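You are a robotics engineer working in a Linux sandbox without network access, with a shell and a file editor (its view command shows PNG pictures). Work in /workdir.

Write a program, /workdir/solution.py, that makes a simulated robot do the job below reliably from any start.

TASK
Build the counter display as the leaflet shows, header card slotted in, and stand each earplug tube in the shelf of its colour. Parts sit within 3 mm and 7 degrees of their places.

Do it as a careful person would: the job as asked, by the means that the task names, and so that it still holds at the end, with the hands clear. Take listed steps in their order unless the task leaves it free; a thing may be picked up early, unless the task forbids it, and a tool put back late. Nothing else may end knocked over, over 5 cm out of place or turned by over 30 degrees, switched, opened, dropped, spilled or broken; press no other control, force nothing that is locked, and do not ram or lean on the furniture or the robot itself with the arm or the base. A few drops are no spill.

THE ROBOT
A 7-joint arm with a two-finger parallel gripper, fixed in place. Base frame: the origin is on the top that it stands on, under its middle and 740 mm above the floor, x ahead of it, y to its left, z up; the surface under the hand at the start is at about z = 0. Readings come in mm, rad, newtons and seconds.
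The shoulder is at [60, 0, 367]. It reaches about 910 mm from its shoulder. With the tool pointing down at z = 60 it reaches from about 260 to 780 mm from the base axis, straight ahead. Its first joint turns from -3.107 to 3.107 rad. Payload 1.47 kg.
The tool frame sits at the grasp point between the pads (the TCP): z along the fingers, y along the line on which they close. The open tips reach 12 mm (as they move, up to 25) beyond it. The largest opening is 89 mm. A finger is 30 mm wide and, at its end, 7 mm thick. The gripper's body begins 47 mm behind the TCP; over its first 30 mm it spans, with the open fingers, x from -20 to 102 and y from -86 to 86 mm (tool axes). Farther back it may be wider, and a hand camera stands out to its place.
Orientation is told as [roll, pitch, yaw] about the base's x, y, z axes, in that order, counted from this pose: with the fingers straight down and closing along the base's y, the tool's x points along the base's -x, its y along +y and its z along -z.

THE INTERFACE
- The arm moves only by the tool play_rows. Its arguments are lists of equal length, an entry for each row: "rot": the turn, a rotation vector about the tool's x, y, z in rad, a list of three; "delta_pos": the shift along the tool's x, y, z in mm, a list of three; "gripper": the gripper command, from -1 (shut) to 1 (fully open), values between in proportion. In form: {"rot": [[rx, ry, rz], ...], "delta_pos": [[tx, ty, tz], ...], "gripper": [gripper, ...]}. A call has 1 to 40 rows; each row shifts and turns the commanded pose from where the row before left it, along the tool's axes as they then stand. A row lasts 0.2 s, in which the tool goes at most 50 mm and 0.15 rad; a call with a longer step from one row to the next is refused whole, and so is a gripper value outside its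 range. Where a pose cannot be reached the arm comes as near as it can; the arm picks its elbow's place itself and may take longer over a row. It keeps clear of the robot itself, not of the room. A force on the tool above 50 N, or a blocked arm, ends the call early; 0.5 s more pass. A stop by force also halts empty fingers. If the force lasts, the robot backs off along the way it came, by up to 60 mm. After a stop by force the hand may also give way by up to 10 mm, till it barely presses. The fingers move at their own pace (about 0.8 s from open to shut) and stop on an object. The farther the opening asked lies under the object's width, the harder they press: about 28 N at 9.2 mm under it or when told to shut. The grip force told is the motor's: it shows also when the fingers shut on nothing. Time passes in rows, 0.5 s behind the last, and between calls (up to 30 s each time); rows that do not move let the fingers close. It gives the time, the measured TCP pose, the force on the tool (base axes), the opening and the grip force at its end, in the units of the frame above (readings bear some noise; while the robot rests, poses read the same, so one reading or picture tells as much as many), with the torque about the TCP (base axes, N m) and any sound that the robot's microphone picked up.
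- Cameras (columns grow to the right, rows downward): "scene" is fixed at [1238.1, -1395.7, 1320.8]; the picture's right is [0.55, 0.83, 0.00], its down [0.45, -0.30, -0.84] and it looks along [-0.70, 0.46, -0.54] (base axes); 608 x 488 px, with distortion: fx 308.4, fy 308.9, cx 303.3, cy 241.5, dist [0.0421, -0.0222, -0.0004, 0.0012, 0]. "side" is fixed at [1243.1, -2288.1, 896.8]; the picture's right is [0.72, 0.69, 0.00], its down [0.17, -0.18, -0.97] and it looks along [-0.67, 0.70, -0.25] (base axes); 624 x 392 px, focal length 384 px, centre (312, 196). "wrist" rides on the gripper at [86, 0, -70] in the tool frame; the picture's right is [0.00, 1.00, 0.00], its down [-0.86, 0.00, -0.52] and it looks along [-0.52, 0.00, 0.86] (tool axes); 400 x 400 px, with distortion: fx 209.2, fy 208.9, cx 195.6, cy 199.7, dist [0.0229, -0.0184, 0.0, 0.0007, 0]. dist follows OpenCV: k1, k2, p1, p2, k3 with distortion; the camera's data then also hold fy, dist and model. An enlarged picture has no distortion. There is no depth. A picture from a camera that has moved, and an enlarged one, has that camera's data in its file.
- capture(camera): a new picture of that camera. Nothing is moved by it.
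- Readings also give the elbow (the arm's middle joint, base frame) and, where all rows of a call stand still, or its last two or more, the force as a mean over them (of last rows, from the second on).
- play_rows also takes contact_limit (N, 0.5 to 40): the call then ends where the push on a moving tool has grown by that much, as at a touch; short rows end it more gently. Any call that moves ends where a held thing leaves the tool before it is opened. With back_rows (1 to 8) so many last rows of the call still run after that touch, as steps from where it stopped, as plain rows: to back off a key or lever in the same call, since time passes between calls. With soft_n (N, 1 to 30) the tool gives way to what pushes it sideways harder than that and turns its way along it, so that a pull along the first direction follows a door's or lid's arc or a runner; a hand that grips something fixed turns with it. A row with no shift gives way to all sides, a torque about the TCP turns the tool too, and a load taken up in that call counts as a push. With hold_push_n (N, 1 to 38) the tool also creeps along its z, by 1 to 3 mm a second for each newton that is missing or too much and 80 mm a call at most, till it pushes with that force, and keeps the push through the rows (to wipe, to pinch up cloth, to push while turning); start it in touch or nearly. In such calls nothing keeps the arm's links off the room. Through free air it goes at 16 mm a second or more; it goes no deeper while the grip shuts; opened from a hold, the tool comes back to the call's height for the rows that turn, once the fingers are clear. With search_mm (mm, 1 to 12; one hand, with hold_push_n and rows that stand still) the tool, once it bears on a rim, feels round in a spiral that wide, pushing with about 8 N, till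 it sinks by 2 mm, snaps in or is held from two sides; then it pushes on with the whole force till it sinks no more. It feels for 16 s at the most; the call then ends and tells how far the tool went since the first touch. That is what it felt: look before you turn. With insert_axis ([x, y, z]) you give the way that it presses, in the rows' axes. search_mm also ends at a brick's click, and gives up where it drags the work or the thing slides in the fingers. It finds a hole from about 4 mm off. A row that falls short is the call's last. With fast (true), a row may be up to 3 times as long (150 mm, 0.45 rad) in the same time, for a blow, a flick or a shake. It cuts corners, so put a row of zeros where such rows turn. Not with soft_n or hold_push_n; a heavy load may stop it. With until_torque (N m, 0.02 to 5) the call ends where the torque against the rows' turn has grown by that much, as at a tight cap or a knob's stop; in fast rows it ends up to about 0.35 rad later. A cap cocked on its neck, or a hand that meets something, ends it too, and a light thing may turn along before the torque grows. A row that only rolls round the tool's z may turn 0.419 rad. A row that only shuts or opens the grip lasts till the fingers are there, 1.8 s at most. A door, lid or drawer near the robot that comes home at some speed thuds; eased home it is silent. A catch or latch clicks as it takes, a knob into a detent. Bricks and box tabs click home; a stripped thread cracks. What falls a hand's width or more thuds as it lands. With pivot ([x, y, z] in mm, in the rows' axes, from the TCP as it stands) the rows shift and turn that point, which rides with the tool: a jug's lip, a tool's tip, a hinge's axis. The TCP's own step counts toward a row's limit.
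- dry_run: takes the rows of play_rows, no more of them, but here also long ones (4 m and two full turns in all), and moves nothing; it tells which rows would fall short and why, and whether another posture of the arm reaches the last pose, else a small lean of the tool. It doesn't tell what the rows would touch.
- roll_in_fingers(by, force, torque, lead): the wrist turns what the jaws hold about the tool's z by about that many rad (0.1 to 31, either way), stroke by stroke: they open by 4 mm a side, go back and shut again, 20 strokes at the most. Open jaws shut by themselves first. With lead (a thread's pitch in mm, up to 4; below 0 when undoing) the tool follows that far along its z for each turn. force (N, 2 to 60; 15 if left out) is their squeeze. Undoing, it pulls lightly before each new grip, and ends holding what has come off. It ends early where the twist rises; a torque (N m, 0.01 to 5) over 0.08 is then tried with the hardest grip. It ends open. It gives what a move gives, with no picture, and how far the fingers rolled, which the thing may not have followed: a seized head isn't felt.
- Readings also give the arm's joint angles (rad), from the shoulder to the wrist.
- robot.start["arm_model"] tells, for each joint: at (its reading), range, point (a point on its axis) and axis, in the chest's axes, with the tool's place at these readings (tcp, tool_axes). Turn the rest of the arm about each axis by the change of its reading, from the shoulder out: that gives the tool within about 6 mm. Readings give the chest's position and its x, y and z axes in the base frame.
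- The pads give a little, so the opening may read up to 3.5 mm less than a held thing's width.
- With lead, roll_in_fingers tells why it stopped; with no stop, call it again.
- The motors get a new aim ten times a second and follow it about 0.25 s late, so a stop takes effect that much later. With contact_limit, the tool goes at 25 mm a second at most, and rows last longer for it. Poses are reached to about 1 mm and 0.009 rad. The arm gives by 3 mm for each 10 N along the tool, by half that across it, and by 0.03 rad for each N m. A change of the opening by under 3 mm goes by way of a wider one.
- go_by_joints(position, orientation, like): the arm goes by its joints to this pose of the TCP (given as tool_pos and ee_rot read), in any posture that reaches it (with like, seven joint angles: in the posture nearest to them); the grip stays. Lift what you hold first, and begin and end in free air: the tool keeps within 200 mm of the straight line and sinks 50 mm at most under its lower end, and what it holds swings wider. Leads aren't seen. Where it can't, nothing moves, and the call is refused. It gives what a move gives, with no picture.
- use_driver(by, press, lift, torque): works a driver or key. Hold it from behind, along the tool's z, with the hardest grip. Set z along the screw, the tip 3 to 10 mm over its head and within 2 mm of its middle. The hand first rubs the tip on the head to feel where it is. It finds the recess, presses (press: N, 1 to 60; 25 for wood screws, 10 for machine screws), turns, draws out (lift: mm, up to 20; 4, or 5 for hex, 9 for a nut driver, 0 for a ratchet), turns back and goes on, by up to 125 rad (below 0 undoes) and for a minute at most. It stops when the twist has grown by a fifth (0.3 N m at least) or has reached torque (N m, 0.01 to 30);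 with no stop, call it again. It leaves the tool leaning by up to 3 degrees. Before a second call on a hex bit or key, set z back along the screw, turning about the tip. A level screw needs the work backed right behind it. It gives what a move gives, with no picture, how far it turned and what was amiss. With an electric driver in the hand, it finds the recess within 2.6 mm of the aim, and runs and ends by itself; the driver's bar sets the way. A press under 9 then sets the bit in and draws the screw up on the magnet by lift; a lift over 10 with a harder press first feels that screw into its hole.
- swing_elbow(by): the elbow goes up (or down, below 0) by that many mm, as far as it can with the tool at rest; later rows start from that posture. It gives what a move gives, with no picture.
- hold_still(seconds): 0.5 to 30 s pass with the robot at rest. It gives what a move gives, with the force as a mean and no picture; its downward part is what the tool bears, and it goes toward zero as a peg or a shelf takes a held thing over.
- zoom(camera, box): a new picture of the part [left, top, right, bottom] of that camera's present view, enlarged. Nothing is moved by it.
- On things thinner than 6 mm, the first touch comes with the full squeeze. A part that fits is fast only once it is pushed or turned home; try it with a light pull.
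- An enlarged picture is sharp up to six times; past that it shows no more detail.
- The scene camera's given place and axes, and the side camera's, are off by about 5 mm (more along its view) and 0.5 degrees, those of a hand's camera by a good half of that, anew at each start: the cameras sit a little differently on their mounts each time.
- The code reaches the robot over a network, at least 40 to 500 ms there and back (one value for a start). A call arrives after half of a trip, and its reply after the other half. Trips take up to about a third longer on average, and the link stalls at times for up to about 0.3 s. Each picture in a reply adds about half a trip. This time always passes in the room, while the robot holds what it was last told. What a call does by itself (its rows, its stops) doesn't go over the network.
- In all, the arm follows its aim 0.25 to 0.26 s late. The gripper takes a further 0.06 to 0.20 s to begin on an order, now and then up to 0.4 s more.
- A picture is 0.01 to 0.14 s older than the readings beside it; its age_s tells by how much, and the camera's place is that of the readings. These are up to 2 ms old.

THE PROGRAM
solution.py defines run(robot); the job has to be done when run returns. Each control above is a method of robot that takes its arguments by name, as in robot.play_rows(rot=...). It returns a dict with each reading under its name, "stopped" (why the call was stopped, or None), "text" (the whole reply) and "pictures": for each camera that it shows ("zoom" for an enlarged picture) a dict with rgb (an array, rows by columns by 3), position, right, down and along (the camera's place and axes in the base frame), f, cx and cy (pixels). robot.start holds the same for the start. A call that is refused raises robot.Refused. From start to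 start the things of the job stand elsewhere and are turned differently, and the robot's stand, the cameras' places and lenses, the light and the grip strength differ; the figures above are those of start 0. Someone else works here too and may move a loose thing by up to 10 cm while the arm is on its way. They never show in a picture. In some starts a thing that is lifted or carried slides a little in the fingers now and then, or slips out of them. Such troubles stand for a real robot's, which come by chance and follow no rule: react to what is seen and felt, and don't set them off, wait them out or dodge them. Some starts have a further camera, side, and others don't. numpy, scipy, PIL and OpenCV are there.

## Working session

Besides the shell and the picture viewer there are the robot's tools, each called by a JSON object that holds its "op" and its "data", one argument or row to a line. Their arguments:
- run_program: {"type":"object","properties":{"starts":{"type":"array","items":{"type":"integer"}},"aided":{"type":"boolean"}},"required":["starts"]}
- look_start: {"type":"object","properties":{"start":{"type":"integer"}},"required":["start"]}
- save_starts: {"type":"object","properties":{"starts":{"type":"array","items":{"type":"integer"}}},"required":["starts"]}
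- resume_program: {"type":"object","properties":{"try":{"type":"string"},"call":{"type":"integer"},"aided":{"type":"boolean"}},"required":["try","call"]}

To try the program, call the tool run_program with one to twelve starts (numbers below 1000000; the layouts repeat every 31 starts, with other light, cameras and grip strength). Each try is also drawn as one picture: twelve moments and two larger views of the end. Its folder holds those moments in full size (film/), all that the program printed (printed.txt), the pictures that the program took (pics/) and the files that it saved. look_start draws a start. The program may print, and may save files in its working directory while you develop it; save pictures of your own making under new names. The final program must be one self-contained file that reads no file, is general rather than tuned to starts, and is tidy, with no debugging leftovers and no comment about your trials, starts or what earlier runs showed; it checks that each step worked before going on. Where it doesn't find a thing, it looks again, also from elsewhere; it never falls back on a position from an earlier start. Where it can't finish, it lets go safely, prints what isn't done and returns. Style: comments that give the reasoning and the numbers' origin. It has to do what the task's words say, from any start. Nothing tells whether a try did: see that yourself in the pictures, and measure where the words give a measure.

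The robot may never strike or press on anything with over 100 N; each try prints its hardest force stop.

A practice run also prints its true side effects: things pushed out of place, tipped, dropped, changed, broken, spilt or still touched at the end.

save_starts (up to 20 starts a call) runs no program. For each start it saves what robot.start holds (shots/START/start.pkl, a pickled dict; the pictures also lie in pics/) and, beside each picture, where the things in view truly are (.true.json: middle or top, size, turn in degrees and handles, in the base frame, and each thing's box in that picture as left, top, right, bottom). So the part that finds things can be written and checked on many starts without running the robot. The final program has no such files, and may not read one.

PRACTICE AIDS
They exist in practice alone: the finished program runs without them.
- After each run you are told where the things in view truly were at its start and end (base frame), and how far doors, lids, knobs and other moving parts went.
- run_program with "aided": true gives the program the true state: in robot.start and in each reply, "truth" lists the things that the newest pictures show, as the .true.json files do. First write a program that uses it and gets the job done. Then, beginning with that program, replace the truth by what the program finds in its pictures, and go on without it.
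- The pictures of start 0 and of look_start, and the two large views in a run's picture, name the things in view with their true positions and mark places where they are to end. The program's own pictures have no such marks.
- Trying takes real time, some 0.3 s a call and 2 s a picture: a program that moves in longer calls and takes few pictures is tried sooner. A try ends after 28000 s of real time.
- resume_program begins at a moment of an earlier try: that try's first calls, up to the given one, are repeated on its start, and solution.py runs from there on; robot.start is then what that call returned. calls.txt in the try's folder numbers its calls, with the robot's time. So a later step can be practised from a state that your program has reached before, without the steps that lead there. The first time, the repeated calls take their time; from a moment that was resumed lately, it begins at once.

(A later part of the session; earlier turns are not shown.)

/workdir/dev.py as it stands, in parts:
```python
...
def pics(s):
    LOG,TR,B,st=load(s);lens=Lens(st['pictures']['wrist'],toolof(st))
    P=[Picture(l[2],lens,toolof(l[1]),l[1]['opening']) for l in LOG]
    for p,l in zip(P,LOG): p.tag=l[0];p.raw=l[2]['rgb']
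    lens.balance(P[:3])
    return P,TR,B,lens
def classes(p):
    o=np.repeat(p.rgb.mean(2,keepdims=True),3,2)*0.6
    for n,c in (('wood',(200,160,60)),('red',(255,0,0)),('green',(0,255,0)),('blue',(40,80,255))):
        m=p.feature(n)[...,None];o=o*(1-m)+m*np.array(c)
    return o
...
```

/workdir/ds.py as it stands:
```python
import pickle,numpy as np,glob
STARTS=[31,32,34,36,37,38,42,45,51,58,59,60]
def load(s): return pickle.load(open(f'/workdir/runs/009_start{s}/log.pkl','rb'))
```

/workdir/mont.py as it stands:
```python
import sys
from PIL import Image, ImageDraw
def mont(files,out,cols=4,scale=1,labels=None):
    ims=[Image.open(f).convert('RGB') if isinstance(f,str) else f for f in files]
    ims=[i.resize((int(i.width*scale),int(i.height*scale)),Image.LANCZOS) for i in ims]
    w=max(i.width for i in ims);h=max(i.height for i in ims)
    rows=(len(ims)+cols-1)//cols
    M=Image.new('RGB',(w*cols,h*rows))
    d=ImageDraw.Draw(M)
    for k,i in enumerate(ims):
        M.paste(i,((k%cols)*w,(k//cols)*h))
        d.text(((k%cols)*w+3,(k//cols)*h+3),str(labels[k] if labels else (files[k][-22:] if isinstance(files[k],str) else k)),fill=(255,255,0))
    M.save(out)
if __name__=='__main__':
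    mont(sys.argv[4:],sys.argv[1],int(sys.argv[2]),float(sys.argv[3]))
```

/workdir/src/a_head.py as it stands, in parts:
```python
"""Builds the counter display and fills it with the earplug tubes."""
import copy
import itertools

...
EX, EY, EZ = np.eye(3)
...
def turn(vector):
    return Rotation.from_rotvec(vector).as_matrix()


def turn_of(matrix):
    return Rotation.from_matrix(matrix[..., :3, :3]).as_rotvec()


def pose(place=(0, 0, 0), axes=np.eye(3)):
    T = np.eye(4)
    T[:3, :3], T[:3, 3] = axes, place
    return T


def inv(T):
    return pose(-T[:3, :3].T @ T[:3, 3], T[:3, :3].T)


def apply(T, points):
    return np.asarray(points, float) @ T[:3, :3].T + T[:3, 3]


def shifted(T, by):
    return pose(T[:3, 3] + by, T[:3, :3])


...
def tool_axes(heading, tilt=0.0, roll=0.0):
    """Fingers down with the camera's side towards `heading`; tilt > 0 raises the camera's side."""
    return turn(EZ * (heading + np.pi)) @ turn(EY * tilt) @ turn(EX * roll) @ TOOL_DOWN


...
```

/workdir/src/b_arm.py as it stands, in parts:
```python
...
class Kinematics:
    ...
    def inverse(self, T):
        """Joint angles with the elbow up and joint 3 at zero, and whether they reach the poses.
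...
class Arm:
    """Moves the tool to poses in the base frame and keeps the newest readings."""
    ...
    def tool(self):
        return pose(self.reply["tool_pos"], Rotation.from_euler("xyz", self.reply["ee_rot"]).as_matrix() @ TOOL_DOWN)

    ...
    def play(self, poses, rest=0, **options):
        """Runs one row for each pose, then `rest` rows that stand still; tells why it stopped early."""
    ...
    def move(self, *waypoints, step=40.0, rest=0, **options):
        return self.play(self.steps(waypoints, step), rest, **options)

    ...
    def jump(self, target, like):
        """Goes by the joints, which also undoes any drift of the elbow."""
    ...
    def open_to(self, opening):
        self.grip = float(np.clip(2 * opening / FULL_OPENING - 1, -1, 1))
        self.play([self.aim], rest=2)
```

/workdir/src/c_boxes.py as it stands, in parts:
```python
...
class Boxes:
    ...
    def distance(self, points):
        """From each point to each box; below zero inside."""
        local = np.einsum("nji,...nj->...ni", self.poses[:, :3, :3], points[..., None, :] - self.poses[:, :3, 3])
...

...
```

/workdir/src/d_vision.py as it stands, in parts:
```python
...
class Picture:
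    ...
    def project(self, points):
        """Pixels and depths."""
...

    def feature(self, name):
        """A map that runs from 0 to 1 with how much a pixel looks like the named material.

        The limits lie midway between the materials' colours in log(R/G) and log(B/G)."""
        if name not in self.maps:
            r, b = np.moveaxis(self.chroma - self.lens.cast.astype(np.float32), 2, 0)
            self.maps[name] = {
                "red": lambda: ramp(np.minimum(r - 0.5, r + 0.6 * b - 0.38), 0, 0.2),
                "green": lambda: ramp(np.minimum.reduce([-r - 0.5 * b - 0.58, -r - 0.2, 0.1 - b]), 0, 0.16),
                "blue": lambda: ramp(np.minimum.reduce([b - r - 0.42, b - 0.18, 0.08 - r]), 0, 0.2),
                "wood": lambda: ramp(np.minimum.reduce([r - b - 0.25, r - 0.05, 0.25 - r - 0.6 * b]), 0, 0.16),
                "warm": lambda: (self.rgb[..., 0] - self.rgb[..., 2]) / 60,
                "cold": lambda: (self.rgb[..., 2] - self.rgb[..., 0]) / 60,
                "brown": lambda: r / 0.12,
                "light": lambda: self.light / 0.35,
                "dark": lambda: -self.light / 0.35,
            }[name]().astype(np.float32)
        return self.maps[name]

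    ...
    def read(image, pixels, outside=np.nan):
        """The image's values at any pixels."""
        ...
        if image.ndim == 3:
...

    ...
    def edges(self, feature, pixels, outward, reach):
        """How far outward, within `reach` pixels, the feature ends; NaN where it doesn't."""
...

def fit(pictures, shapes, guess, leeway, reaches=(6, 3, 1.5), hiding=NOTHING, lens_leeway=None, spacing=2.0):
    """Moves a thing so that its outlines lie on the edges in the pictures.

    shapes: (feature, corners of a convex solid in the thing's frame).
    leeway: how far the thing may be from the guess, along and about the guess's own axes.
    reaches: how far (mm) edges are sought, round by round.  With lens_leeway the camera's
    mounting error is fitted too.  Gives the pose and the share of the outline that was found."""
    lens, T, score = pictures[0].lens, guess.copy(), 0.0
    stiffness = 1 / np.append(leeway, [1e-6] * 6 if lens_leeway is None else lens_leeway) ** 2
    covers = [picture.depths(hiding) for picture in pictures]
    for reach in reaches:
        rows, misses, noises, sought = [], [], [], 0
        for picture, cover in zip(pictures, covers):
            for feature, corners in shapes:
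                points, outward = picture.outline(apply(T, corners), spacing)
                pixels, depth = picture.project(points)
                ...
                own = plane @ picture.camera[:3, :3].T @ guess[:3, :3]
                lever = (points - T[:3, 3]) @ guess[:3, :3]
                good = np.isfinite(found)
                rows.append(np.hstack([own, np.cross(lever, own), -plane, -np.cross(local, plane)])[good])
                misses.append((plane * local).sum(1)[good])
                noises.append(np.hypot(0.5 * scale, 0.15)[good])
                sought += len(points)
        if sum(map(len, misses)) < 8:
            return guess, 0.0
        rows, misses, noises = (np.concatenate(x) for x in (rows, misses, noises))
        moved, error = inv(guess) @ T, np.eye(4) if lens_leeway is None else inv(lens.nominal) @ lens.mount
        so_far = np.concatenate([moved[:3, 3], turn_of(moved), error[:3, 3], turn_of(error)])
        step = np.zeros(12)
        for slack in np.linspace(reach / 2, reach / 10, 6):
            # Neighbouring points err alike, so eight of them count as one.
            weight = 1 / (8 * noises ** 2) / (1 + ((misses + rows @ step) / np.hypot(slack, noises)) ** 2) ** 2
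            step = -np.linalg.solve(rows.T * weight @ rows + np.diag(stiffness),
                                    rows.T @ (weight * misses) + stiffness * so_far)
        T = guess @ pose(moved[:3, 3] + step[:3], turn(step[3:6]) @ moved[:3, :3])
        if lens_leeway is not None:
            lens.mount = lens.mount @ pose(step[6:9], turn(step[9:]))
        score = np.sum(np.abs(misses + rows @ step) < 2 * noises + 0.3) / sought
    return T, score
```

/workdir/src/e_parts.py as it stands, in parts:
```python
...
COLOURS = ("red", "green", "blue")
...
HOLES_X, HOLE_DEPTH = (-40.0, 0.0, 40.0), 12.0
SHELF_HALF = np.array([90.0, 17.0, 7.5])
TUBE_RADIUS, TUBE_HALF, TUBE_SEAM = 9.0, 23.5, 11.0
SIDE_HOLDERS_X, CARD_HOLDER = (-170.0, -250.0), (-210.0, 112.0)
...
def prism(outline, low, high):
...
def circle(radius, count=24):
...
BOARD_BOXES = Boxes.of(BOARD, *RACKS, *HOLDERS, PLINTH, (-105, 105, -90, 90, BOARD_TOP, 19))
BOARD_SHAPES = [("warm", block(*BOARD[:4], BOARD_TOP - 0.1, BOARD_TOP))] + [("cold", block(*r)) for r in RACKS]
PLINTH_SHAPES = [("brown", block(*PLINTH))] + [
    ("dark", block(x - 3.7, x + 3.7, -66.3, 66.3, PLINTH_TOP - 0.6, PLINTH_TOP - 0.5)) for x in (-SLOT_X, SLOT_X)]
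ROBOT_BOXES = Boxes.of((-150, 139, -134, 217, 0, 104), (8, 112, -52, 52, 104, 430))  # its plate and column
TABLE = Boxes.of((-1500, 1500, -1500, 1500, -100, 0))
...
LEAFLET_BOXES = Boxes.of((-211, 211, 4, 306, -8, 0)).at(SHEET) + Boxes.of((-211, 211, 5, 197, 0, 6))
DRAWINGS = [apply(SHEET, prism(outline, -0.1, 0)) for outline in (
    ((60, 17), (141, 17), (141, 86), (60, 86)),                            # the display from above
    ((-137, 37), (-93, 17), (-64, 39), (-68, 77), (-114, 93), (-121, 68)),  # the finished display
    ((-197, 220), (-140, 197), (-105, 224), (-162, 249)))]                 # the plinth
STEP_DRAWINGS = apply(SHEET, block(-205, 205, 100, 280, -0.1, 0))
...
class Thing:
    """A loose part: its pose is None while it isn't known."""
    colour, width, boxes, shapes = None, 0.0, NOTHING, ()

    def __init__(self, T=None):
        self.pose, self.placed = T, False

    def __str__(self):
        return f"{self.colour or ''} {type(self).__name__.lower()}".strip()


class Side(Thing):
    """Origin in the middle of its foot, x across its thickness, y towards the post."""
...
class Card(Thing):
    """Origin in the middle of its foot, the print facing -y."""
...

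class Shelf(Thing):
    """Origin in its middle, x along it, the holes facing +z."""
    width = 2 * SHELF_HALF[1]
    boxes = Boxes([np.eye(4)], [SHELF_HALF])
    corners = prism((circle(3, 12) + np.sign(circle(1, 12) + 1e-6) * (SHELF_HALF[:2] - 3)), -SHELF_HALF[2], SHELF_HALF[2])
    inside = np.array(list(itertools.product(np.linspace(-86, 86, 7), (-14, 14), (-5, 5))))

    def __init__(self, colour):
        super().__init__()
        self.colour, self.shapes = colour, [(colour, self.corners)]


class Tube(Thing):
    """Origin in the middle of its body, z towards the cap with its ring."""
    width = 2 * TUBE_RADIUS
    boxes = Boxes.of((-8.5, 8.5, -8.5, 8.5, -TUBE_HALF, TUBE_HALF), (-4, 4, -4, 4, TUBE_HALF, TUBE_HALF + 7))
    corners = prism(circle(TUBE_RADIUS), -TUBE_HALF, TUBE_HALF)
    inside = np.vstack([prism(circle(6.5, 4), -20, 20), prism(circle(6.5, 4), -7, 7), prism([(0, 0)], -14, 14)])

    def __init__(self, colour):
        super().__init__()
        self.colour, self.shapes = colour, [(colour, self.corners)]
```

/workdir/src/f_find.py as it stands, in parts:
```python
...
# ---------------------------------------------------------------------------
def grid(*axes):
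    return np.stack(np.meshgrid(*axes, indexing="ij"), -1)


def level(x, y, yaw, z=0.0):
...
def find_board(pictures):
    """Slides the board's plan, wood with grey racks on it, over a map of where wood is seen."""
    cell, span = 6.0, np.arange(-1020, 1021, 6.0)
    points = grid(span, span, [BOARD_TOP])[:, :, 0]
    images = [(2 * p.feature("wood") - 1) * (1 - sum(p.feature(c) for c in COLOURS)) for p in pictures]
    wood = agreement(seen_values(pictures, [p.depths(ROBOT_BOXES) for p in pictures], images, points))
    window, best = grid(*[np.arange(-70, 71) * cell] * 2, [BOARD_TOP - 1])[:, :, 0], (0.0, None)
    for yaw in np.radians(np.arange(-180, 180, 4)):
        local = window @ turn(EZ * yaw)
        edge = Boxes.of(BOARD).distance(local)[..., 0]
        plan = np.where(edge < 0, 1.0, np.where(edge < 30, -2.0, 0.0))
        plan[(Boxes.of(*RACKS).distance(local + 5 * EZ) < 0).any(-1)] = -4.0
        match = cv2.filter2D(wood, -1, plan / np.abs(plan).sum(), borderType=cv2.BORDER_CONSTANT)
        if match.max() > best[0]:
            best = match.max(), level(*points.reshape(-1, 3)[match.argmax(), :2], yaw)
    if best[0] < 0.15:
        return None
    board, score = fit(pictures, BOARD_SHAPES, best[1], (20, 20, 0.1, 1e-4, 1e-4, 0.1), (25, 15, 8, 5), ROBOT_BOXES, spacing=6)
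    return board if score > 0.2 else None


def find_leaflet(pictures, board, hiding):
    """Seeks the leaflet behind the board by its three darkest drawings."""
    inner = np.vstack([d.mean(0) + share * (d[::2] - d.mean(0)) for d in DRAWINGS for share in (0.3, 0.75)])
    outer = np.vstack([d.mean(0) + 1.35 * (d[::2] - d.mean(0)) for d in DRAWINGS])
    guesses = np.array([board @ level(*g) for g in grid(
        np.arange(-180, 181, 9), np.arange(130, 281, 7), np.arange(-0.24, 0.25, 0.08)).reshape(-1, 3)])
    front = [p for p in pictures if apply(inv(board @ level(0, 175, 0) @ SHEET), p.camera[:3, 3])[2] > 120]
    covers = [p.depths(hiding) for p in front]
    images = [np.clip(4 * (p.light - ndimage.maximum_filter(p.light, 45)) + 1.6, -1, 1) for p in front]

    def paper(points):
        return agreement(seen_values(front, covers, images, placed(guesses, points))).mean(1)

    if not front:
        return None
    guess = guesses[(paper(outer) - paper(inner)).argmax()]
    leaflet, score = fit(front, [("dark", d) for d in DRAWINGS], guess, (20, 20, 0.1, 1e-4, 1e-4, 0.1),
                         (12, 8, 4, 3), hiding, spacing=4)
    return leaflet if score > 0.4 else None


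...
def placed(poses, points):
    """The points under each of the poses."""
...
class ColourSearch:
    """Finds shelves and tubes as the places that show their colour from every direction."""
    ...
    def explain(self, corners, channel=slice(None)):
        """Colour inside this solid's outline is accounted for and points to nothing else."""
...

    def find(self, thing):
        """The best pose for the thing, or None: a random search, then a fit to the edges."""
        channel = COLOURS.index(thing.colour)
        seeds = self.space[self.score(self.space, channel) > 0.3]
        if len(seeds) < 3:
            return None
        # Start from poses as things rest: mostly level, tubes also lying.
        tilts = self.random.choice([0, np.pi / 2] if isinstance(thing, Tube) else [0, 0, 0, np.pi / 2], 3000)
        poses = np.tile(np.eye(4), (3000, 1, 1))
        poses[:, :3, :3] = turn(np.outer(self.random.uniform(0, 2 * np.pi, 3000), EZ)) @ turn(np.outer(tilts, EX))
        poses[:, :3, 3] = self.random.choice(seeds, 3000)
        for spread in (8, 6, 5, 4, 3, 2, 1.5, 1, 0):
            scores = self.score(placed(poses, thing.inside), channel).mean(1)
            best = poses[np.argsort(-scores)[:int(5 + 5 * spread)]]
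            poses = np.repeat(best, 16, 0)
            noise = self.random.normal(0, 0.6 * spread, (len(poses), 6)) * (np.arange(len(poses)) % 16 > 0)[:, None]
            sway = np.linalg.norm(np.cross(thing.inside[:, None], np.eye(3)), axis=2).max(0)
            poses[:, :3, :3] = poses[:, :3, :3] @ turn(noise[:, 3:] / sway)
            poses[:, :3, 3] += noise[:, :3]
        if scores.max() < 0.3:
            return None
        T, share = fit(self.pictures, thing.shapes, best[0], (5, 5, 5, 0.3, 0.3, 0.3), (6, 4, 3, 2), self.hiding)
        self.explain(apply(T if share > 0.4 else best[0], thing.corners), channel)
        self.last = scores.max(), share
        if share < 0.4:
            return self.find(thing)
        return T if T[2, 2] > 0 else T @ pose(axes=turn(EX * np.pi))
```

View /workdir/v/a.png

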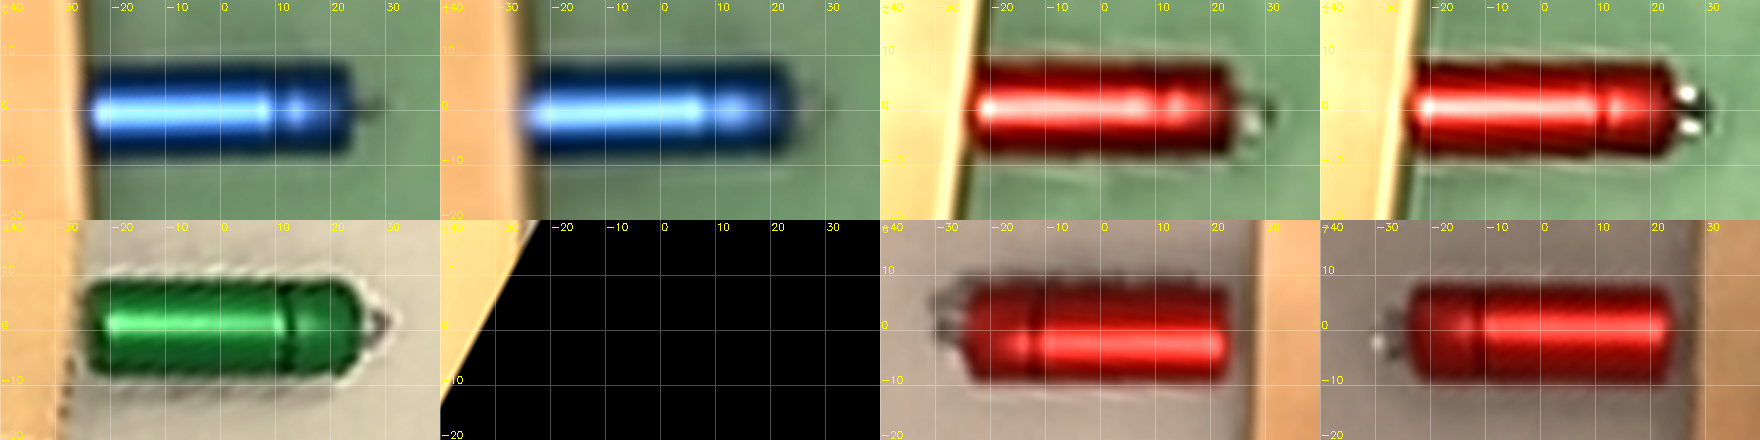

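```bash
cd /workdir && python3 - <<'E'
s=open('src/d_vision.py').read()
s=s.replace('''        if name not in self.maps:
            r, b''','''        if name.startswith("lit ") and name not in self.maps:
            self.maps[name] = self.feature(name[4:]) * self.rgb.max(2) / 60
        if name not in self.maps:
            r, b''')
s=s.replace('''Gives the pose and the share of the outline that was found."""
    lens, T, score = pictures[0].lens, guess.copy(), 0.0''','''Tells the pose and how much of the outline was found."""
    lens, T = pictures[0].lens, guess.copy()''')
s=s.replace("            return guess, 0.0\n","            return Fit(guess, 0.0, 0, sought)\n")
s=s.replace('''        score = np.sum(np.abs(misses + rows @ step) < 2 * noises + 0.3) / sought
    return T, score''','''    found = np.sum(np.abs(misses + rows @ step) < 2 * noises + 0.3)
    return Fit(T, found / sought, found, sought)''')
s=s.replace('''def fit(pictures''','''Fit = collections.namedtuple("Fit", "pose share found sought")


def fit(pictures''')
open('src/d_vision.py','w').write(s)
s=open('src/a_head.py').read()
s=s.replace("import copy\n","import collections\n")
open('src/a_head.py','w').write(s)
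s=open('src/e_parts.py').read()
a=s.index('class Shelf(Thing)')
s=s[:a]+'''class Shelf(Thing):
    """Origin in its middle, x along it, the holes facing +z."""
    width = 2 * SHELF_HALF[1]
    boxes = Boxes([np.eye(4)], [SHELF_HALF])
    corners = prism([corner * (SHELF_HALF[:2] - 3) + corner * np.abs(arc) for corner in SIGNS[:4, 1:]
                     for arc in circle(3, 12)[:4]], -SHELF_HALF[2], SHELF_HALF[2])
    inside = np.array(list(itertools.product(np.linspace(-86, 86, 9), (-13, 0, 13), [SHELF_HALF[2] - 1])))
    sway = np.array([np.inf, 90, 90])

    def shapes(self, T):
        """Only faces that look upward are lit well enough to show their colour."""
        lit = np.where(np.abs(T[2, 1:3]) > 0.25, np.sign(T[2, 1:3]), 0)
        outer = np.abs(self.corners[:, 1:]) > SHELF_HALF[1:] - 0.5
        shapes = [("lit " + self.colour, self.corners[(outer & (np.sign(self.corners[:, 1:]) == lit)).any(1)])]
        if lit[1] > 0:
            shapes += [("dark", prism(circle(9.8) + (x, 0), 7.0, 7.1)) for x in HOLES_X]
        return shapes

    @staticmethod
    def guesses(T):
        """A coloured strip may be its top, level or rolled, or one of its other faces."""
        rolls = ((0, 7.5), (0.45, 9), (-0.45, 9), (np.pi, 7.5), (np.pi / 2, 17))
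        return [shifted(T, (7 - under) * EZ) @ pose(axes=turn(EX * roll)) for roll, under in rolls]


class Tube(Thing):
    """Origin in the middle of its body, z towards the cap with its ring."""
    width = 2 * TUBE_RADIUS
    boxes = Boxes.of((-8.5, 8.5, -8.5, 8.5, -TUBE_HALF, TUBE_HALF), (-4, 4, -4, 4, TUBE_HALF, TUBE_HALF + 7))
    corners = np.vstack([prism(circle(TUBE_RADIUS), 0.7 - TUBE_HALF, TUBE_HALF - 1.5),
                         prism(circle(TUBE_RADIUS - 1), -TUBE_HALF, TUBE_HALF)])
    inside = np.vstack([prism(circle(6.5, 4), -20, 20), prism(circle(6.5, 4), -7, 7), prism([(0, 0)], -14, 14)])
    sway = np.array([20, 20, np.inf])
    rests = (0.0, np.pi / 2)

    def shapes(self, T):
        return [(self.colour, self.corners)]

    @staticmethod
    def guesses(T):
        return [T if T[2, 2] > 0 else T @ pose(axes=turn(EX * np.pi))]


'''
s=s.replace('''    colour, width, boxes, shapes = None, 0.0, NOTHING, ()

    def __init__(self, T=None):
        self.pose, self.placed = T, False
''','''    width, boxes = 0.0, NOTHING
    rests = (0.0,)  # turns about its x in which a search for it begins

    def __init__(self, colour=None, T=None):
        self.colour, self.pose, self.placed = colour, T, False
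''').replace("9.0, 23.5, 11.0","9.0, 23.5, 10.5")
open('src/e_parts.py','w').write(s)
s=open('src/f_find.py').read()
s=s.replace('''    board, score = fit(pictures, BOARD_SHAPES, best[1], (20, 20, 0.1, 1e-4, 1e-4, 0.1), (25, 15, 8, 5), ROBOT_BOXES, spacing=6)
    return board if score > 0.2 else None''','''    board = fit(pictures, BOARD_SHAPES, best[1], SLIDING, (25, 15, 8, 5), ROBOT_BOXES, spacing=6)
    return board.pose if board.share > 0.2 else None''')
s=s.replace('''    leaflet, score = fit(front, [("dark", d) for d in DRAWINGS], guess, (20, 20, 0.1, 1e-4, 1e-4, 0.1),
                         (12, 8, 4, 3), hiding, spacing=4)
    return leaflet if score > 0.4 else None''','''    leaflet = fit(front, [("dark", d) for d in DRAWINGS], guess, SLIDING, (12, 8, 4, 3), hiding, spacing=4)
    return leaflet.pose if leaflet.share > 0.4 else None''')
s=s.replace('''def grid(*axes):''','''SLIDING = (20, 20, 0.1, 1e-4, 1e-4, 0.1)  # the leeway of a thing that lies flat
FREE = (5, 5, 5, 0.3, 0.3, 0.3)


def grid(*axes):''')
a=s.index('    def find(self, thing):')
s=s[:a]+'''    def find(self, thing):
        """The best pose for the thing, or None: a random search, then a fit to the edges."""
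        channel, count = COLOURS.index(thing.colour), 3000
        for _ in range(4):
            seeds = self.space[self.score(self.space, channel) > 0.3]
            if len(seeds) < 3:
                return None
            poses = np.tile(np.eye(4), (count, 1, 1))
            poses[:, :3, :3] = (turn(np.outer(self.random.uniform(0, 2 * np.pi, count), EZ))
                                @ turn(np.outer(self.random.choice(thing.rests, count), EX)))
            poses[:, :3, 3] = self.random.choice(seeds, count)
            for spread in (8, 6, 5, 4, 3, 2, 1.5, 1, 0):
                scores = self.score(placed(poses, thing.inside), channel).mean(1)
                poses = np.repeat(poses[np.argsort(-scores)[:int(5 + 5 * spread)]], 16, 0)
                noise = self.random.normal(0, 0.6 * spread, (len(poses), 6))
                noise[::16] = 0
                poses[:, :3, :3] = poses[:, :3, :3] @ turn(noise[:, 3:] / thing.sway)
                poses[:, :3, 3] += noise[:, :3]
            if scores.max() < 0.25:
                return None
            best = max((fit(self.pictures, thing.shapes(T), T, FREE, (8, 5, 3, 2), self.hiding)
                        for T in thing.guesses(poses[0])), key=lambda f: 2 * f.found - f.sought)
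            corners = apply(best.pose, thing.corners)
            self.last = scores.max(), best.share
            # What is real fits its outline and rests on something.
            if best.share > 0.5 and corners[:, 2].min() > -6 and (self.hiding + TABLE).distance(corners).min() < 7:
                self.explain(corners, channel)
                return best.pose
            self.explain(apply(poses[0], thing.corners), channel)
        return None


'''
open('src/f_find.py','w').write(s)
s=open('/tmp/det.py','w').write('''import sys;sys.path.insert(0,'/workdir')
from dev import *
out={}
for s in STARTS:
    P,TR,B,lens=pics(s);t=time.time()
    b=find_board(P[:3])
    b=fit(P,BOARD_SHAPES+PLINTH_SHAPES,b,[20,20,.5,.0005,.0005,.1],(10,5,3,2),ROBOT_BOXES,[4,4,6,.008,.008,.008],4).pose
    hid=ROBOT_BOXES+(BOARD_BOXES+Side.boxes.at(level(-170,0,0,11))+Side.boxes.at(level(-250,0,0,11))+Card.boxes.at(level(-210,112,0,11))).at(b)
    L=find_leaflet(P,b,hid);t2=time.time()
    hid=hid+LEAFLET_BOXES.at(L)
    sp=apply(b,grid(np.arange(-450,520,7.),np.arange(-330,290,7.),np.arange(6,130,8.)).reshape(-1,3))
    cs=ColourSearch(P[:-4],hid,sp)
    for d in DRAWINGS[:2]+[STEP_DRAWINGS]: cs.explain(apply(L,d))
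    cs.explain(apply(b@level(-210,112,0,11),Card.boxes.corners().reshape(-1,3)),2)
    o=[];found=[]
    for th in [Shelf(c) for c in COLOURS]+[Tube(c) for c in COLOURS for i in range(4)]:
        T=cs.find(th)
        if T is None: o.append('-');continue
        tt=min([t for t in TR if t['name'].endswith(type(th).__name__.lower())],key=lambda t:np.linalg.norm(t['centre']-T[:3,3]))
        e=apply(T,[0,0,3.5*isinstance(th,Tube)])-tt['centre'];tilt=np.degrees(np.arccos(T[2,2]))
        o.append(f"{np.hypot(*e[:2]):.1f}/{e[2]:.0f}/{tilt-tt['tilt']:.0f}/{cs.last[0]*10:.0f}{cs.last[1]*9.4:.0f}");th.pose=T;found.append(th)
    print(s,' '.join(o),round(time.time()-t2,1))
    out[s]=(lens.mount,b,L,[(type(t).__name__,t.colour,t.pose) for t in found])
pickle.dump(out,open('/tmp/det.pkl','wb'))
''')
E
cp /tmp/det.py det.py; python3 det.py
```

```text
31 0.2/-0/1/99 0.1/0/2/99 0.4/3/22/99 0.4/1/2/88 0.7/-1/1/88 0.5/-1/2/99 - 0.4/0/2/89 0.8/0/4/78 0.4/-1/2/79 - 0.2/1/2/89 0.2/0/3/89 7.3/-3/2/88 - 3.4
32 0.4/-0/1/99 0.0/0/1/89 0.4/-0/1/89 0.5/-1/2/89 0.3/1/3/89 0.4/1/1/89 - 0.5/-0/2/89 0.1/1/1/79 0.2/1/1/79 - 1.0/-2/2/79 1.0/2/2/48 0.5/2/1/48 - 3.6
34 0.1/1/-2/89 0.3/1/1/89 0.5/4/21/98 0.2/1/1/99 7.9/-1/1/88 0.2/1/0/89 - 7.0/-0/2/89 0.4/0/1/89 0.0/1/1/89 - 0.4/1/1/88 0.9/2/4/87 0.2/1/1/69 - 3.9
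36 0.3/-1/1/99 0.0/0/1/89 0.5/-1/2/99 0.6/0/1/99 0.4/0/2/99 0.4/1/2/89 - 0.6/-1/1/99 0.4/-2/1/79 0.6/-0/1/79 - 0.9/-1/2/89 0.7/0/2/68 0.5/0/2/49 - 3.3
37 0.8/-1/1/99 0.8/-3/-2/98 0.7/-1/1/89 0.2/-0/1/89 0.5/-1/4/89 0.5/1/2/88 - 0.7/0/1/79 0.6/-0/2/79 0.6/-1/3/79 - 1.0/-1/1/89 0.6/-2/3/89 0.8/-0/2/57 - 3.6
38 0.9/-1/0/99 0.6/-0/0/89 0.5/-1/1/99 0.3/1/1/89 6.4/-2/1/89 0.6/0/2/79 - 7.4/0/-2/89 0.9/-1/3/78 0.2/2/3/79 - 0.9/-0/2/89 0.2/1/1/79 0.7/-0/1/58 - 3.4
42 0.2/-0/1/99 0.3/-0/1/79 0.3/-1/0/99 1.2/-2/1/89 0.3/0/4/89 1.0/-1/2/89 - 1.2/-2/2/78 7.4/-1/0/79 0.6/-1/2/78 - 6.7/-1/-2/99 1.3/-1/-1/89 0.5/-2/2/78 - 3.7
45 0.1/-1/1/99 0.6/-1/1/89 1.3/-2/5/99 0.4/0/1/99 0.2/0/2/89 0.2/-1/-2/88 - 0.6/0/1/99 0.3/-1/1/78 1.1/-1/2/79 - 6.4/-2/-0/89 0.3/1/2/88 2.4/5/7/65 - 3.5
51 0.5/-1/0/99 0.6/0/-1/99 0.2/-1/3/99 0.5/0/0/99 0.6/1/1/99 0.5/0/1/99 - 0.6/0/2/89 1.0/-0/2/79 0.4/-0/1/89 - 0.8/1/1/89 0.6/1/1/78 0.8/-0/2/58 - 3.5
58 0.2/-1/0/99 0.1/-1/1/89 0.2/-1/4/98 0.2/0/1/99 0.5/0/1/99 0.2/-0/2/89 - 0.1/0/0/89 6.3/-2/2/89 0.9/3/7/88 - 0.3/0/2/89 0.1/0/1/78 - - 3.3
59 0.3/-1/1/99 0.3/-0/0/89 0.5/-1/5/99 0.6/-1/-1/89 0.4/-0/2/89 1.2/3/2/76 - 0.6/-1/2/89 7.7/-1/-1/89 1.0/-2/3/79 - 0.9/-0/1/89 0.4/0/1/89 0.5/2/2/58 - 3.0
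60 0.6/1/9/99 0.3/-0/1/99 0.4/-1/2/99 0.8/-1/3/88 1.1/-1/4/89 0.8/-1/3/89 - 0.9/-2/2/79 0.7/-1/3/69 0.5/1/2/59 - 1.3/-2/3/89 0.4/-2/1/88 0.7/-1/2/89 - 3.4
```

```bash
cd /workdir && cat > /tmp/a.py <<'E'
import sys;sys.path.insert(0,'/workdir')
from dev import *
D=pickle.load(open('/tmp/det.pkl','rb'))
ims=[]
def crop(p,c,r):
    u,d=p.project(c);h=int(r*p.f/d);u=u.round().astype(int)
    if (u<h).any() or (u>399-h).any() or u[1]>300: return None
    f=lambda a:cv2.resize(a[u[1]-h:u[1]+h,u[0]-h:u[0]+h].clip(0,255).astype(np.uint8),(130,130),interpolation=cv2.INTER_CUBIC)
    return Image.fromarray(np.vstack([f(p.raw*1.6),f(classes(p))]))
for s in (58,32,45):
    P,TR,B,lens=pics(s);lens.mount=D[s][0];Ts=[T for k,c,T in D[s][3] if k=='Tube']
    cs=[np.array(t['centre']) for t in TR if t['name']=='earplug tube' and min(np.linalg.norm(T[:3,3]-t['centre']) for T in Ts)>12] or [Ts[-1][:3,3]]
    for c in cs:
        print(s,apply(inv(B),c));o=[x for x in (crop(p,c,45) for p in P) if x][:12];ims+=o+[Image.new('RGB',(1,1))]*(12-len(o))
mont(ims,'v/a.png',12)
E
python3 /tmp/a.py
```

```text
58 [115. 165.  24.]
32 [154.74 -11.7   36.63]
45 [-199.05   58.46   39.34]
```

View /workdir/v/a.png

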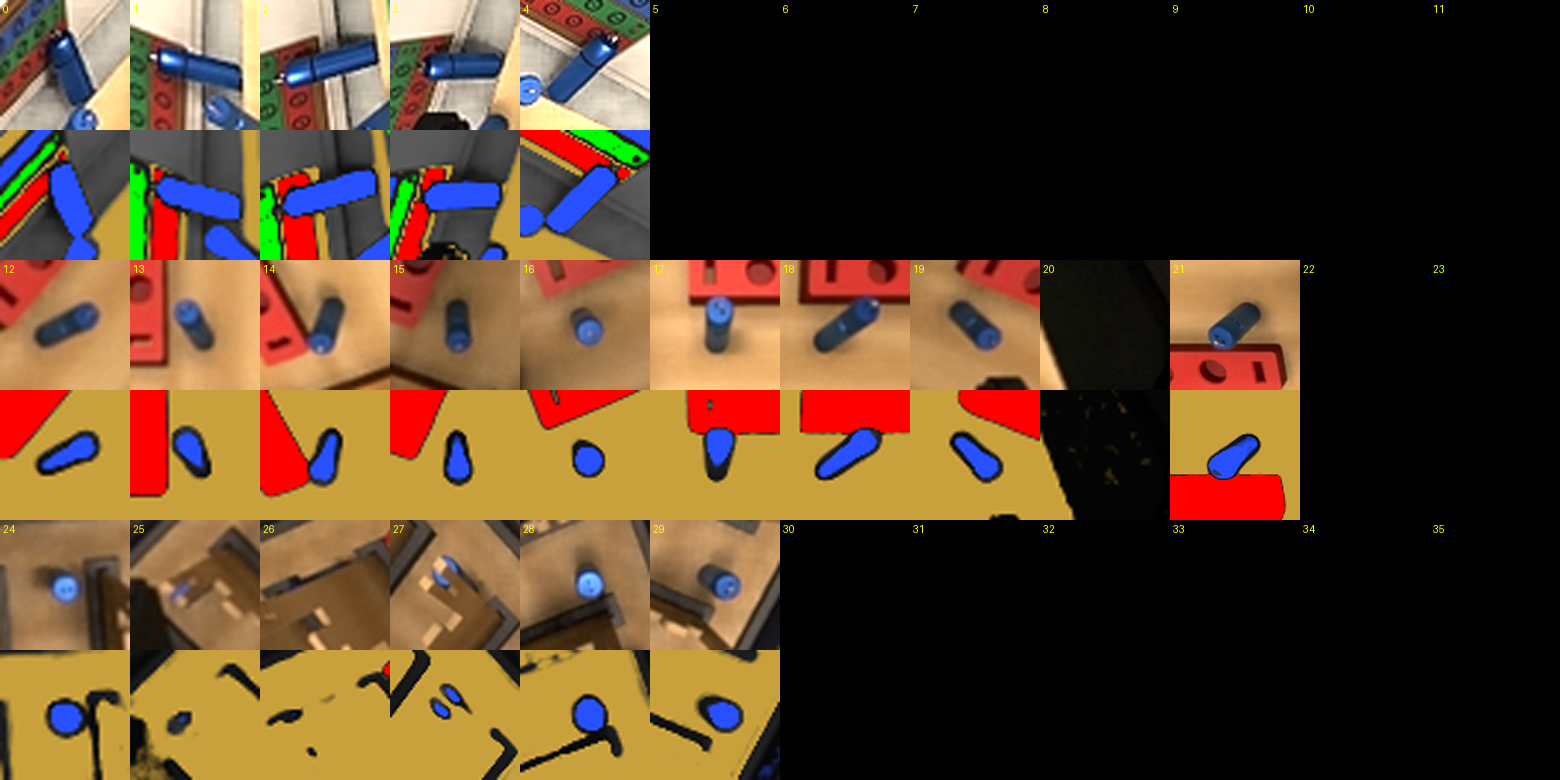

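```bash
cd /workdir && python3 - <<'E'
s=open('src/d_vision.py').read()
s=s.replace("[b - r - 0.42, b - 0.18, 0.08 - r]","[b - r - 0.28, b - 0.08, 0.04 - r]")
open('src/d_vision.py','w').write(s)
s=open('src/f_find.py').read()
s=s.replace('''            best = max((fit(self.pictures, thing.shapes(T), T, FREE, (8, 5, 3, 2), self.hiding)
                        for T in thing.guesses(poses[0])), key=lambda f: 2 * f.found - f.sought)
''','''            fits = [fit(self.pictures, thing.shapes(T), T, FREE, (8, 5, 3, 2), self.hiding)
                    for T in thing.guesses(poses[0])]
            # The first guess is the usual one; another has to fit clearly better.
            best = max(fits, key=lambda f: (2 * f.found - f.sought) * (1.2 if f is fits[0] else 1))
''')
s=s.replace("            # What is real","            if DBG: print(thing,scores.max(),best[1:],best.pose[:3,3],best.pose[:3,2],poses[0][:3,2],(self.hiding + TABLE).distance(corners).min(),corners[:, 2].min())\n            # What is real")
open('src/f_find.py','w').write(s)
E
sed -i 's/^for s in STARTS:/import dev;dev.DBG=len(sys.argv)>1\nfor s in [int(a) for a in sys.argv[1:]] or STARTS:/' det.py; python3 det.py 58 | tail -7; python3 det.py
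```

```text
green tube 0.8150482415188297 (np.float64(0.9122807017543859), np.int64(208), 228) [447.93  22.88  34.89] [0.   0.01 1.  ] [-0.01  0.01  1.  ] 0.659715184389956 11.34396309259758
green tube 0.8273739057870007 (np.float64(0.9735449735449735), np.int64(184), 189) [739.59 295.25   7.38] [-0.03 -1.   -0.03] [ 0.03  1.   -0.01] -2.3232735373287596 -2.3232735373287596
green tube 0.8109952476336358 (np.float64(0.9008264462809917), np.int64(109), 121) [284.26  18.75  37.07] [0.03 0.11 0.99] [0.07 0.04 1.  ] -4.622937431255129 12.80781089917058
blue tube 0.8636163019467243 (np.float64(0.9301075268817204), np.int64(173), 186) [456.92 -69.02  23.67] [-0.    0.03  1.  ] [ 0.02 -0.    1.  ] -0.0490174396917098 -0.04901743969171335
blue tube 0.8198967717320265 (np.float64(0.9194139194139194), np.int64(251), 273) [595.14 261.02  35.03] [ 0. -0.  1.] [-0.02  0.01  1.  ] 0.8726447837055167 11.481201989386243
blue tube 0.6930845462331502 (np.float64(0.803030303030303), np.int64(159), 198) [635.28 286.31  14.62] [-0.02  0.68  0.74] [-0.09  0.13  0.99] -8.241828394793245 -8.241828394793249
58 0.2/-1/0/99 0.1/-1/1/89 0.2/-1/2/99 0.2/0/1/99 0.5/0/1/99 0.2/-0/2/89 - 0.1/0/0/89 6.3/-2/2/89 0.9/3/7/88 - 0.1/0/2/99 0.2/1/0/89 - - 2.9
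31 0.3/-1/1/99 0.3/0/0/99 0.3/-1/2/98 0.5/1/2/88 0.6/-1/1/88 0.6/-1/2/89 - 0.4/0/2/89 0.8/0/4/78 0.4/-1/2/79 - 0.1/0/2/89 0.2/-0/3/88 7.1/-3/3/98 - 2.8
32 0.4/-0/1/99 0.1/0/0/89 0.4/-0/1/89 0.5/-1/2/89 0.5/0/3/89 0.7/0/1/88 - 0.5/-0/2/89 0.1/1/1/79 0.2/1/1/79 - 0.8/-1/2/79 0.8/1/2/69 0.4/2/2/59 - 2.9
34 0.5/2/-0/89 0.4/1/1/89 0.1/-0/3/99 0.2/1/1/99 0.2/1/1/88 7.9/-1/1/88 - 7.0/-0/2/89 0.4/0/1/89 0.0/1/1/89 - 0.3/0/1/88 1.1/2/2/87 0.3/1/1/79 - 3.0
36 0.3/-1/1/99 0.0/0/0/89 0.5/-1/2/99 0.6/0/1/99 0.4/0/2/99 0.4/1/2/89 - 0.6/-1/1/99 0.4/-2/1/79 0.6/-0/1/79 - 1.0/-1/2/89 0.9/-1/3/79 0.5/-0/2/69 - 2.8
37 0.8/-1/1/99 0.8/-3/-2/98 0.8/-1/1/89 0.2/-0/1/89 0.5/-0/4/89 0.5/1/2/88 - 0.7/0/1/79 0.6/-0/2/79 0.6/-1/3/79 - 0.4/-1/2/89 1.0/-0/2/89 0.9/3/2/67 - 2.8
38 1.0/-1/0/99 0.5/-0/0/89 0.4/-1/1/99 0.2/0/1/99 0.5/-1/-1/89 0.5/1/2/79 - 7.4/0/-2/89 0.9/-1/3/78 0.2/2/3/79 - 1.1/-1/2/89 0.1/0/1/98 0.7/-0/1/69 - 2.9
42 0.4/-1/0/99 0.3/-0/1/79 0.3/-1/0/99 1.2/-2/1/89 0.3/0/4/89 1.0/-1/2/89 - 1.3/-2/2/78 0.6/-1/2/78 0.7/-1/-1/79 - 0.4/-1/2/99 1.5/-2/1/88 0.5/-2/2/88 - 3.0
45 0.2/-1/1/99 0.6/-1/1/89 1.1/-2/2/99 0.4/0/1/99 0.3/-0/2/89 0.2/-1/-2/88 - 0.6/0/1/99 0.3/-1/2/78 1.0/-1/2/79 - 6.3/-1/-1/89 0.3/1/2/88 - - 2.8
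51 0.5/-1/0/99 0.6/0/-1/99 0.2/-1/3/99 0.5/0/0/99 0.6/1/1/99 0.5/0/1/99 - 0.4/1/2/89 1.1/-0/2/79 0.4/-0/1/89 - 0.8/1/1/89 0.6/1/1/89 1.0/-1/2/69 - 3.3
58 0.2/-1/0/99 0.1/-1/1/89 0.2/-1/2/99 0.2/0/1/99 0.5/0/1/99 0.2/-0/2/89 - 0.1/0/0/89 6.3/-2/2/89 0.9/3/7/88 - 0.1/0/2/99 0.2/1/0/89 - - 3.4
59 0.3/-1/1/99 0.3/-0/0/89 0.5/-1/3/99 0.6/-1/-1/89 0.4/-0/2/89 1.2/3/2/76 - 0.7/-0/2/89 7.7/-1/-1/89 1.0/-2/3/79 - 0.3/0/1/99 0.9/-0/1/89 0.2/1/2/68 - 3.0
60 0.4/-1/0/99 0.5/-0/0/99 0.4/-1/2/99 0.8/-1/3/88 1.1/-1/4/89 0.8/-1/3/89 - 0.9/-2/2/79 0.6/-0/3/69 0.5/1/2/59 - 1.1/-1/3/99 0.5/-2/0/88 0.6/-1/2/99 - 3.6
```

```bash
cd /workdir && python3 - <<'E'
s=open('src/e_parts.py').read()
s=s.replace("rests = (0.0, np.pi / 2)","rests = (0.0, 0.0, 0.9, np.pi / 2)")
open('src/e_parts.py','w').write(s)
s=open('src/f_find.py').read()
s=s.replace('''                scores = self.score(placed(poses, thing.inside), channel).mean(1)
''','''                points = placed(poses, thing.inside)
                scores = np.where(points[..., 2] > 0, self.score(points, channel), -1).mean(1)
''')
s=s.replace("FREE, (8, 5, 3, 2), self.hiding","FREE, (8, 6, 4, 3, 2), self.hiding")
open('src/f_find.py','w').write(s)
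E
python3 det.py 58 45 | grep -v -e red -e green; python3 det.py | awk '{print $1,$13,$14,$15,$16,$17}'
```

```text
blue shelf 0.8792652643539399 (np.float64(0.9522317932654659), np.int64(1216), 1277) [745.19  89.87  17.72] [-0.    0.02  1.  ] [ 0.05 -0.    1.  ] -1.1445114416418134 9.493920614540059
blue tube 0.8636163019467243 (np.float64(0.9301075268817204), np.int64(173), 186) [456.92 -69.02  23.67] [-0.    0.03  1.  ] [ 0.02 -0.    1.  ] -0.051186434004854675 -0.051186434004854675
blue tube 0.8090345940084149 (np.float64(0.9120879120879121), np.int64(249), 273) [595.12 261.    34.92] [ 0.   -0.01  1.  ] [ 0.03 -0.    1.  ] 0.7345286718228916 11.34395899034256
blue tube 0.6168654744096278 (np.float64(0.843065693430657), np.int64(231), 274) [635.18 292.27  20.65] [-0.01  0.72  0.69] [-0.14  0.44  0.89] -1.632747820660498 -1.632747820660498
58 0.2/-1/0/99 0.1/-1/1/89 0.2/-1/1/99 0.2/0/1/99 0.5/0/0/99 0.3/-1/2/89 - 0.1/0/0/89 1.1/2/7/88 6.2/-2/2/89 - 0.1/0/2/99 0.1/0/1/89 0.3/-1/-2/68 - 3.3
blue shelf 0.8519238574028253 (np.float64(0.9640657084188912), np.int64(939), 974) [ 517.41 -374.96    6.  ] [0.01 0.02 1.  ] [-0.01  0.    1.  ] -2.525706215676429 -2.525706215676429
blue tube 0.8206349846790444 (np.float64(0.8245614035087719), np.int64(141), 171) [ 570.12 -358.28   35.45] [-0.02  0.03  1.  ] [-0.02  0.13  0.99] 1.3047074431963077 11.681607679325499
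blue tube 0.8333333333333334 (np.float64(0.9690721649484536), np.int64(188), 194) [ 675.95 -297.29    7.37] [-0.58  0.81  0.01] [-0.58  0.8   0.14] -1.879855133957399 -1.879855133957399
blue tube 0.6613756613756613 (np.float64(0.56), np.int64(42), 75) [324.2  156.42  37.99] [-0.07 -0.01  1.  ] [-0.1   0.06  0.99] 3.3462306089899627 13.968874801540561
45 0.2/-1/1/99 0.6/-1/1/89 1.0/-2/2/99 0.4/0/1/99 0.2/0/2/89 0.2/-1/-2/78 - 0.6/0/1/99 0.3/-1/2/79 1.1/-1/2/79 - 0.2/1/2/88 6.4/-2/-1/89 1.1/3/4/75 - 3.2
31 0.2/0/2/89 0.2/0/3/88 7.3/-3/2/98 - 3.4
32 0.5/0/2/79 0.8/1/1/69 0.4/2/2/59 - 3.6
34 1.0/2/4/88 0.4/1/1/88 0.2/1/1/79 - 3.5
36 1.0/-1/2/89 0.6/1/2/68 0.5/-0/2/69 - 3.4
37 0.4/-1/2/89 1.0/-0/2/89 1.2/4/2/67 - 3.6
38 0.9/-0/2/89 0.2/0/1/98 0.8/-1/1/69 - 3.6
42 6.7/-1/-2/99 0.5/-2/2/88 1.3/-1/-1/88 - 3.7
45 0.2/1/2/88 6.4/-2/-1/89 1.1/3/4/75 - 3.3
51 0.8/1/1/89 0.6/1/1/89 1.0/-1/2/69 - 3.6
58 0.1/0/2/99 0.1/0/1/89 0.3/-1/-2/68 - 3.7
59 0.4/0/1/99 0.8/-0/1/89 0.6/2/2/68 - 3.5
60 0.6/-1/2/99 1.2/-2/3/99 0.6/-2/1/88 - 4.0
```

```bash
cd /workdir
cat > src/t4.py <<'E'
def run(robot):
    a=Arm(robot);pi=np.pi;B=pose([420,280,0]);np.set_printoptions(precision=1,suppress=True)
    def G(p,hd,tilt=0): return B@pose(p,tool_axes(hd,tilt))
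    def go(T): a.jump(T,a.kinematics.inverse([T])[0][0])
    def rep(tag,to,t0,full=False):
        x=a.reply['text'].split('\n');x=[l for l in x if l.split(':')[0] not in('t','tool_pos','ee_rot','force','moment','opening','finger_force','joint angles','elbow','chest position','chest axes','mean force') and 'joints allow' not in l]
        print(' ',tag,(inv(B)@a.tool)[:3,3]-to,(turn_of(inv(H)@a.tool)*1000).round(),'F',a.force,'dt',round(a.reply['t']-t0,1),[l[:260 if full else 50] for l in x],[k for k in a.reply if k not in robot.start])
    def fetch(p,hd,w,to,hd2,dep,off,mode,up=230):
        nonlocal H
        a.grip=2*w/89-1;a.play([])
        go(G([p[0],p[1],up],hd));go(G(np.add(p,[0,0,40]),hd))
        if mode=='S0':
            r=robot.dry_run(rot=[[0,0,0]]*2,delta_pos=[[0,0,40],[900,0,0]],gripper=[1,1]);print({k:v for k,v in r.items() if k!='pictures'})
        a.move(G(p,hd),step=15,rest=1);a.open_to(0)
        a.move(G([p[0],p[1],up],hd));go(G([to[0],to[1],up],hd2));o=np.add(to,[*off,0])
        H=G(o+[0,0,dep+8],hd2);go(H);print(mode,off);t0=a.reply['t']
        if mode[0]=='S':
            a.move(G(o+[0,0,-5],hd2),step=2,contact_limit=12,soft_n=2);rep('soft',to,t0)
        elif mode=='H':
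            a.move(G(o+[0,0,-5],hd2),step=2,contact_limit=4);rep('touch',to,t0)
            a.play([a.aim]*20,hold_push_n=10,soft_n=2);rep('hold',to,t0,1)
        else:
            a.move(G(o+[0,0,-5],hd2),step=2,contact_limit=4);rep('touch',to,t0)
        if a.tool[2,3]-to[2]>2:
            a.play([a.aim]*3,hold_push_n=10,search_mm=4);rep('search',to,t0,1)
        a.play([],rest=2);rep('still',to,t0)
        a.open_to(w);a.move(G([to[0],to[1],up],hd2))
    H=None
    a.move(shifted(a.aim,[0,0,380-a.aim[2,3]]))
    fetch([-170,17,92],-pi/2,18,[75,17,97],-pi/2,11,(.9,.9),'S0')
    fetch([-250,17,92],-pi/2,18,[-75,17,97],-pi/2,11,(2,1.5),'F')
    fetch([225,30,38],pi,48,[0,-46,67],pi,14,(1.5,1.5),'S')
    fetch([225,100,38],pi,48,[0,-8,92],pi,14,(2.5,2),'F')
    fetch([225,-40,38],pi,48,[0,30,117],pi,14,(1.5,1.5),'H')
    fetch([-210,112,91],0,18,[0,57,174],0,30,(1,1),'S',270)
    fetch([269,-160,50],0,30,[-40,-46,93],0,12,(.9,.9),'S',270)
    fetch([350,-195,50],0,30,[0,-46,93],0,12,(2,2),'F',270)
    fetch([-75,-149,50],0,30,[40,-46,93],0,12,(1.2,-1.2),'H',270)
E
cat src/a_head.py src/b_arm.py src/t4.py > solution.py
```

```text
(no output)
```

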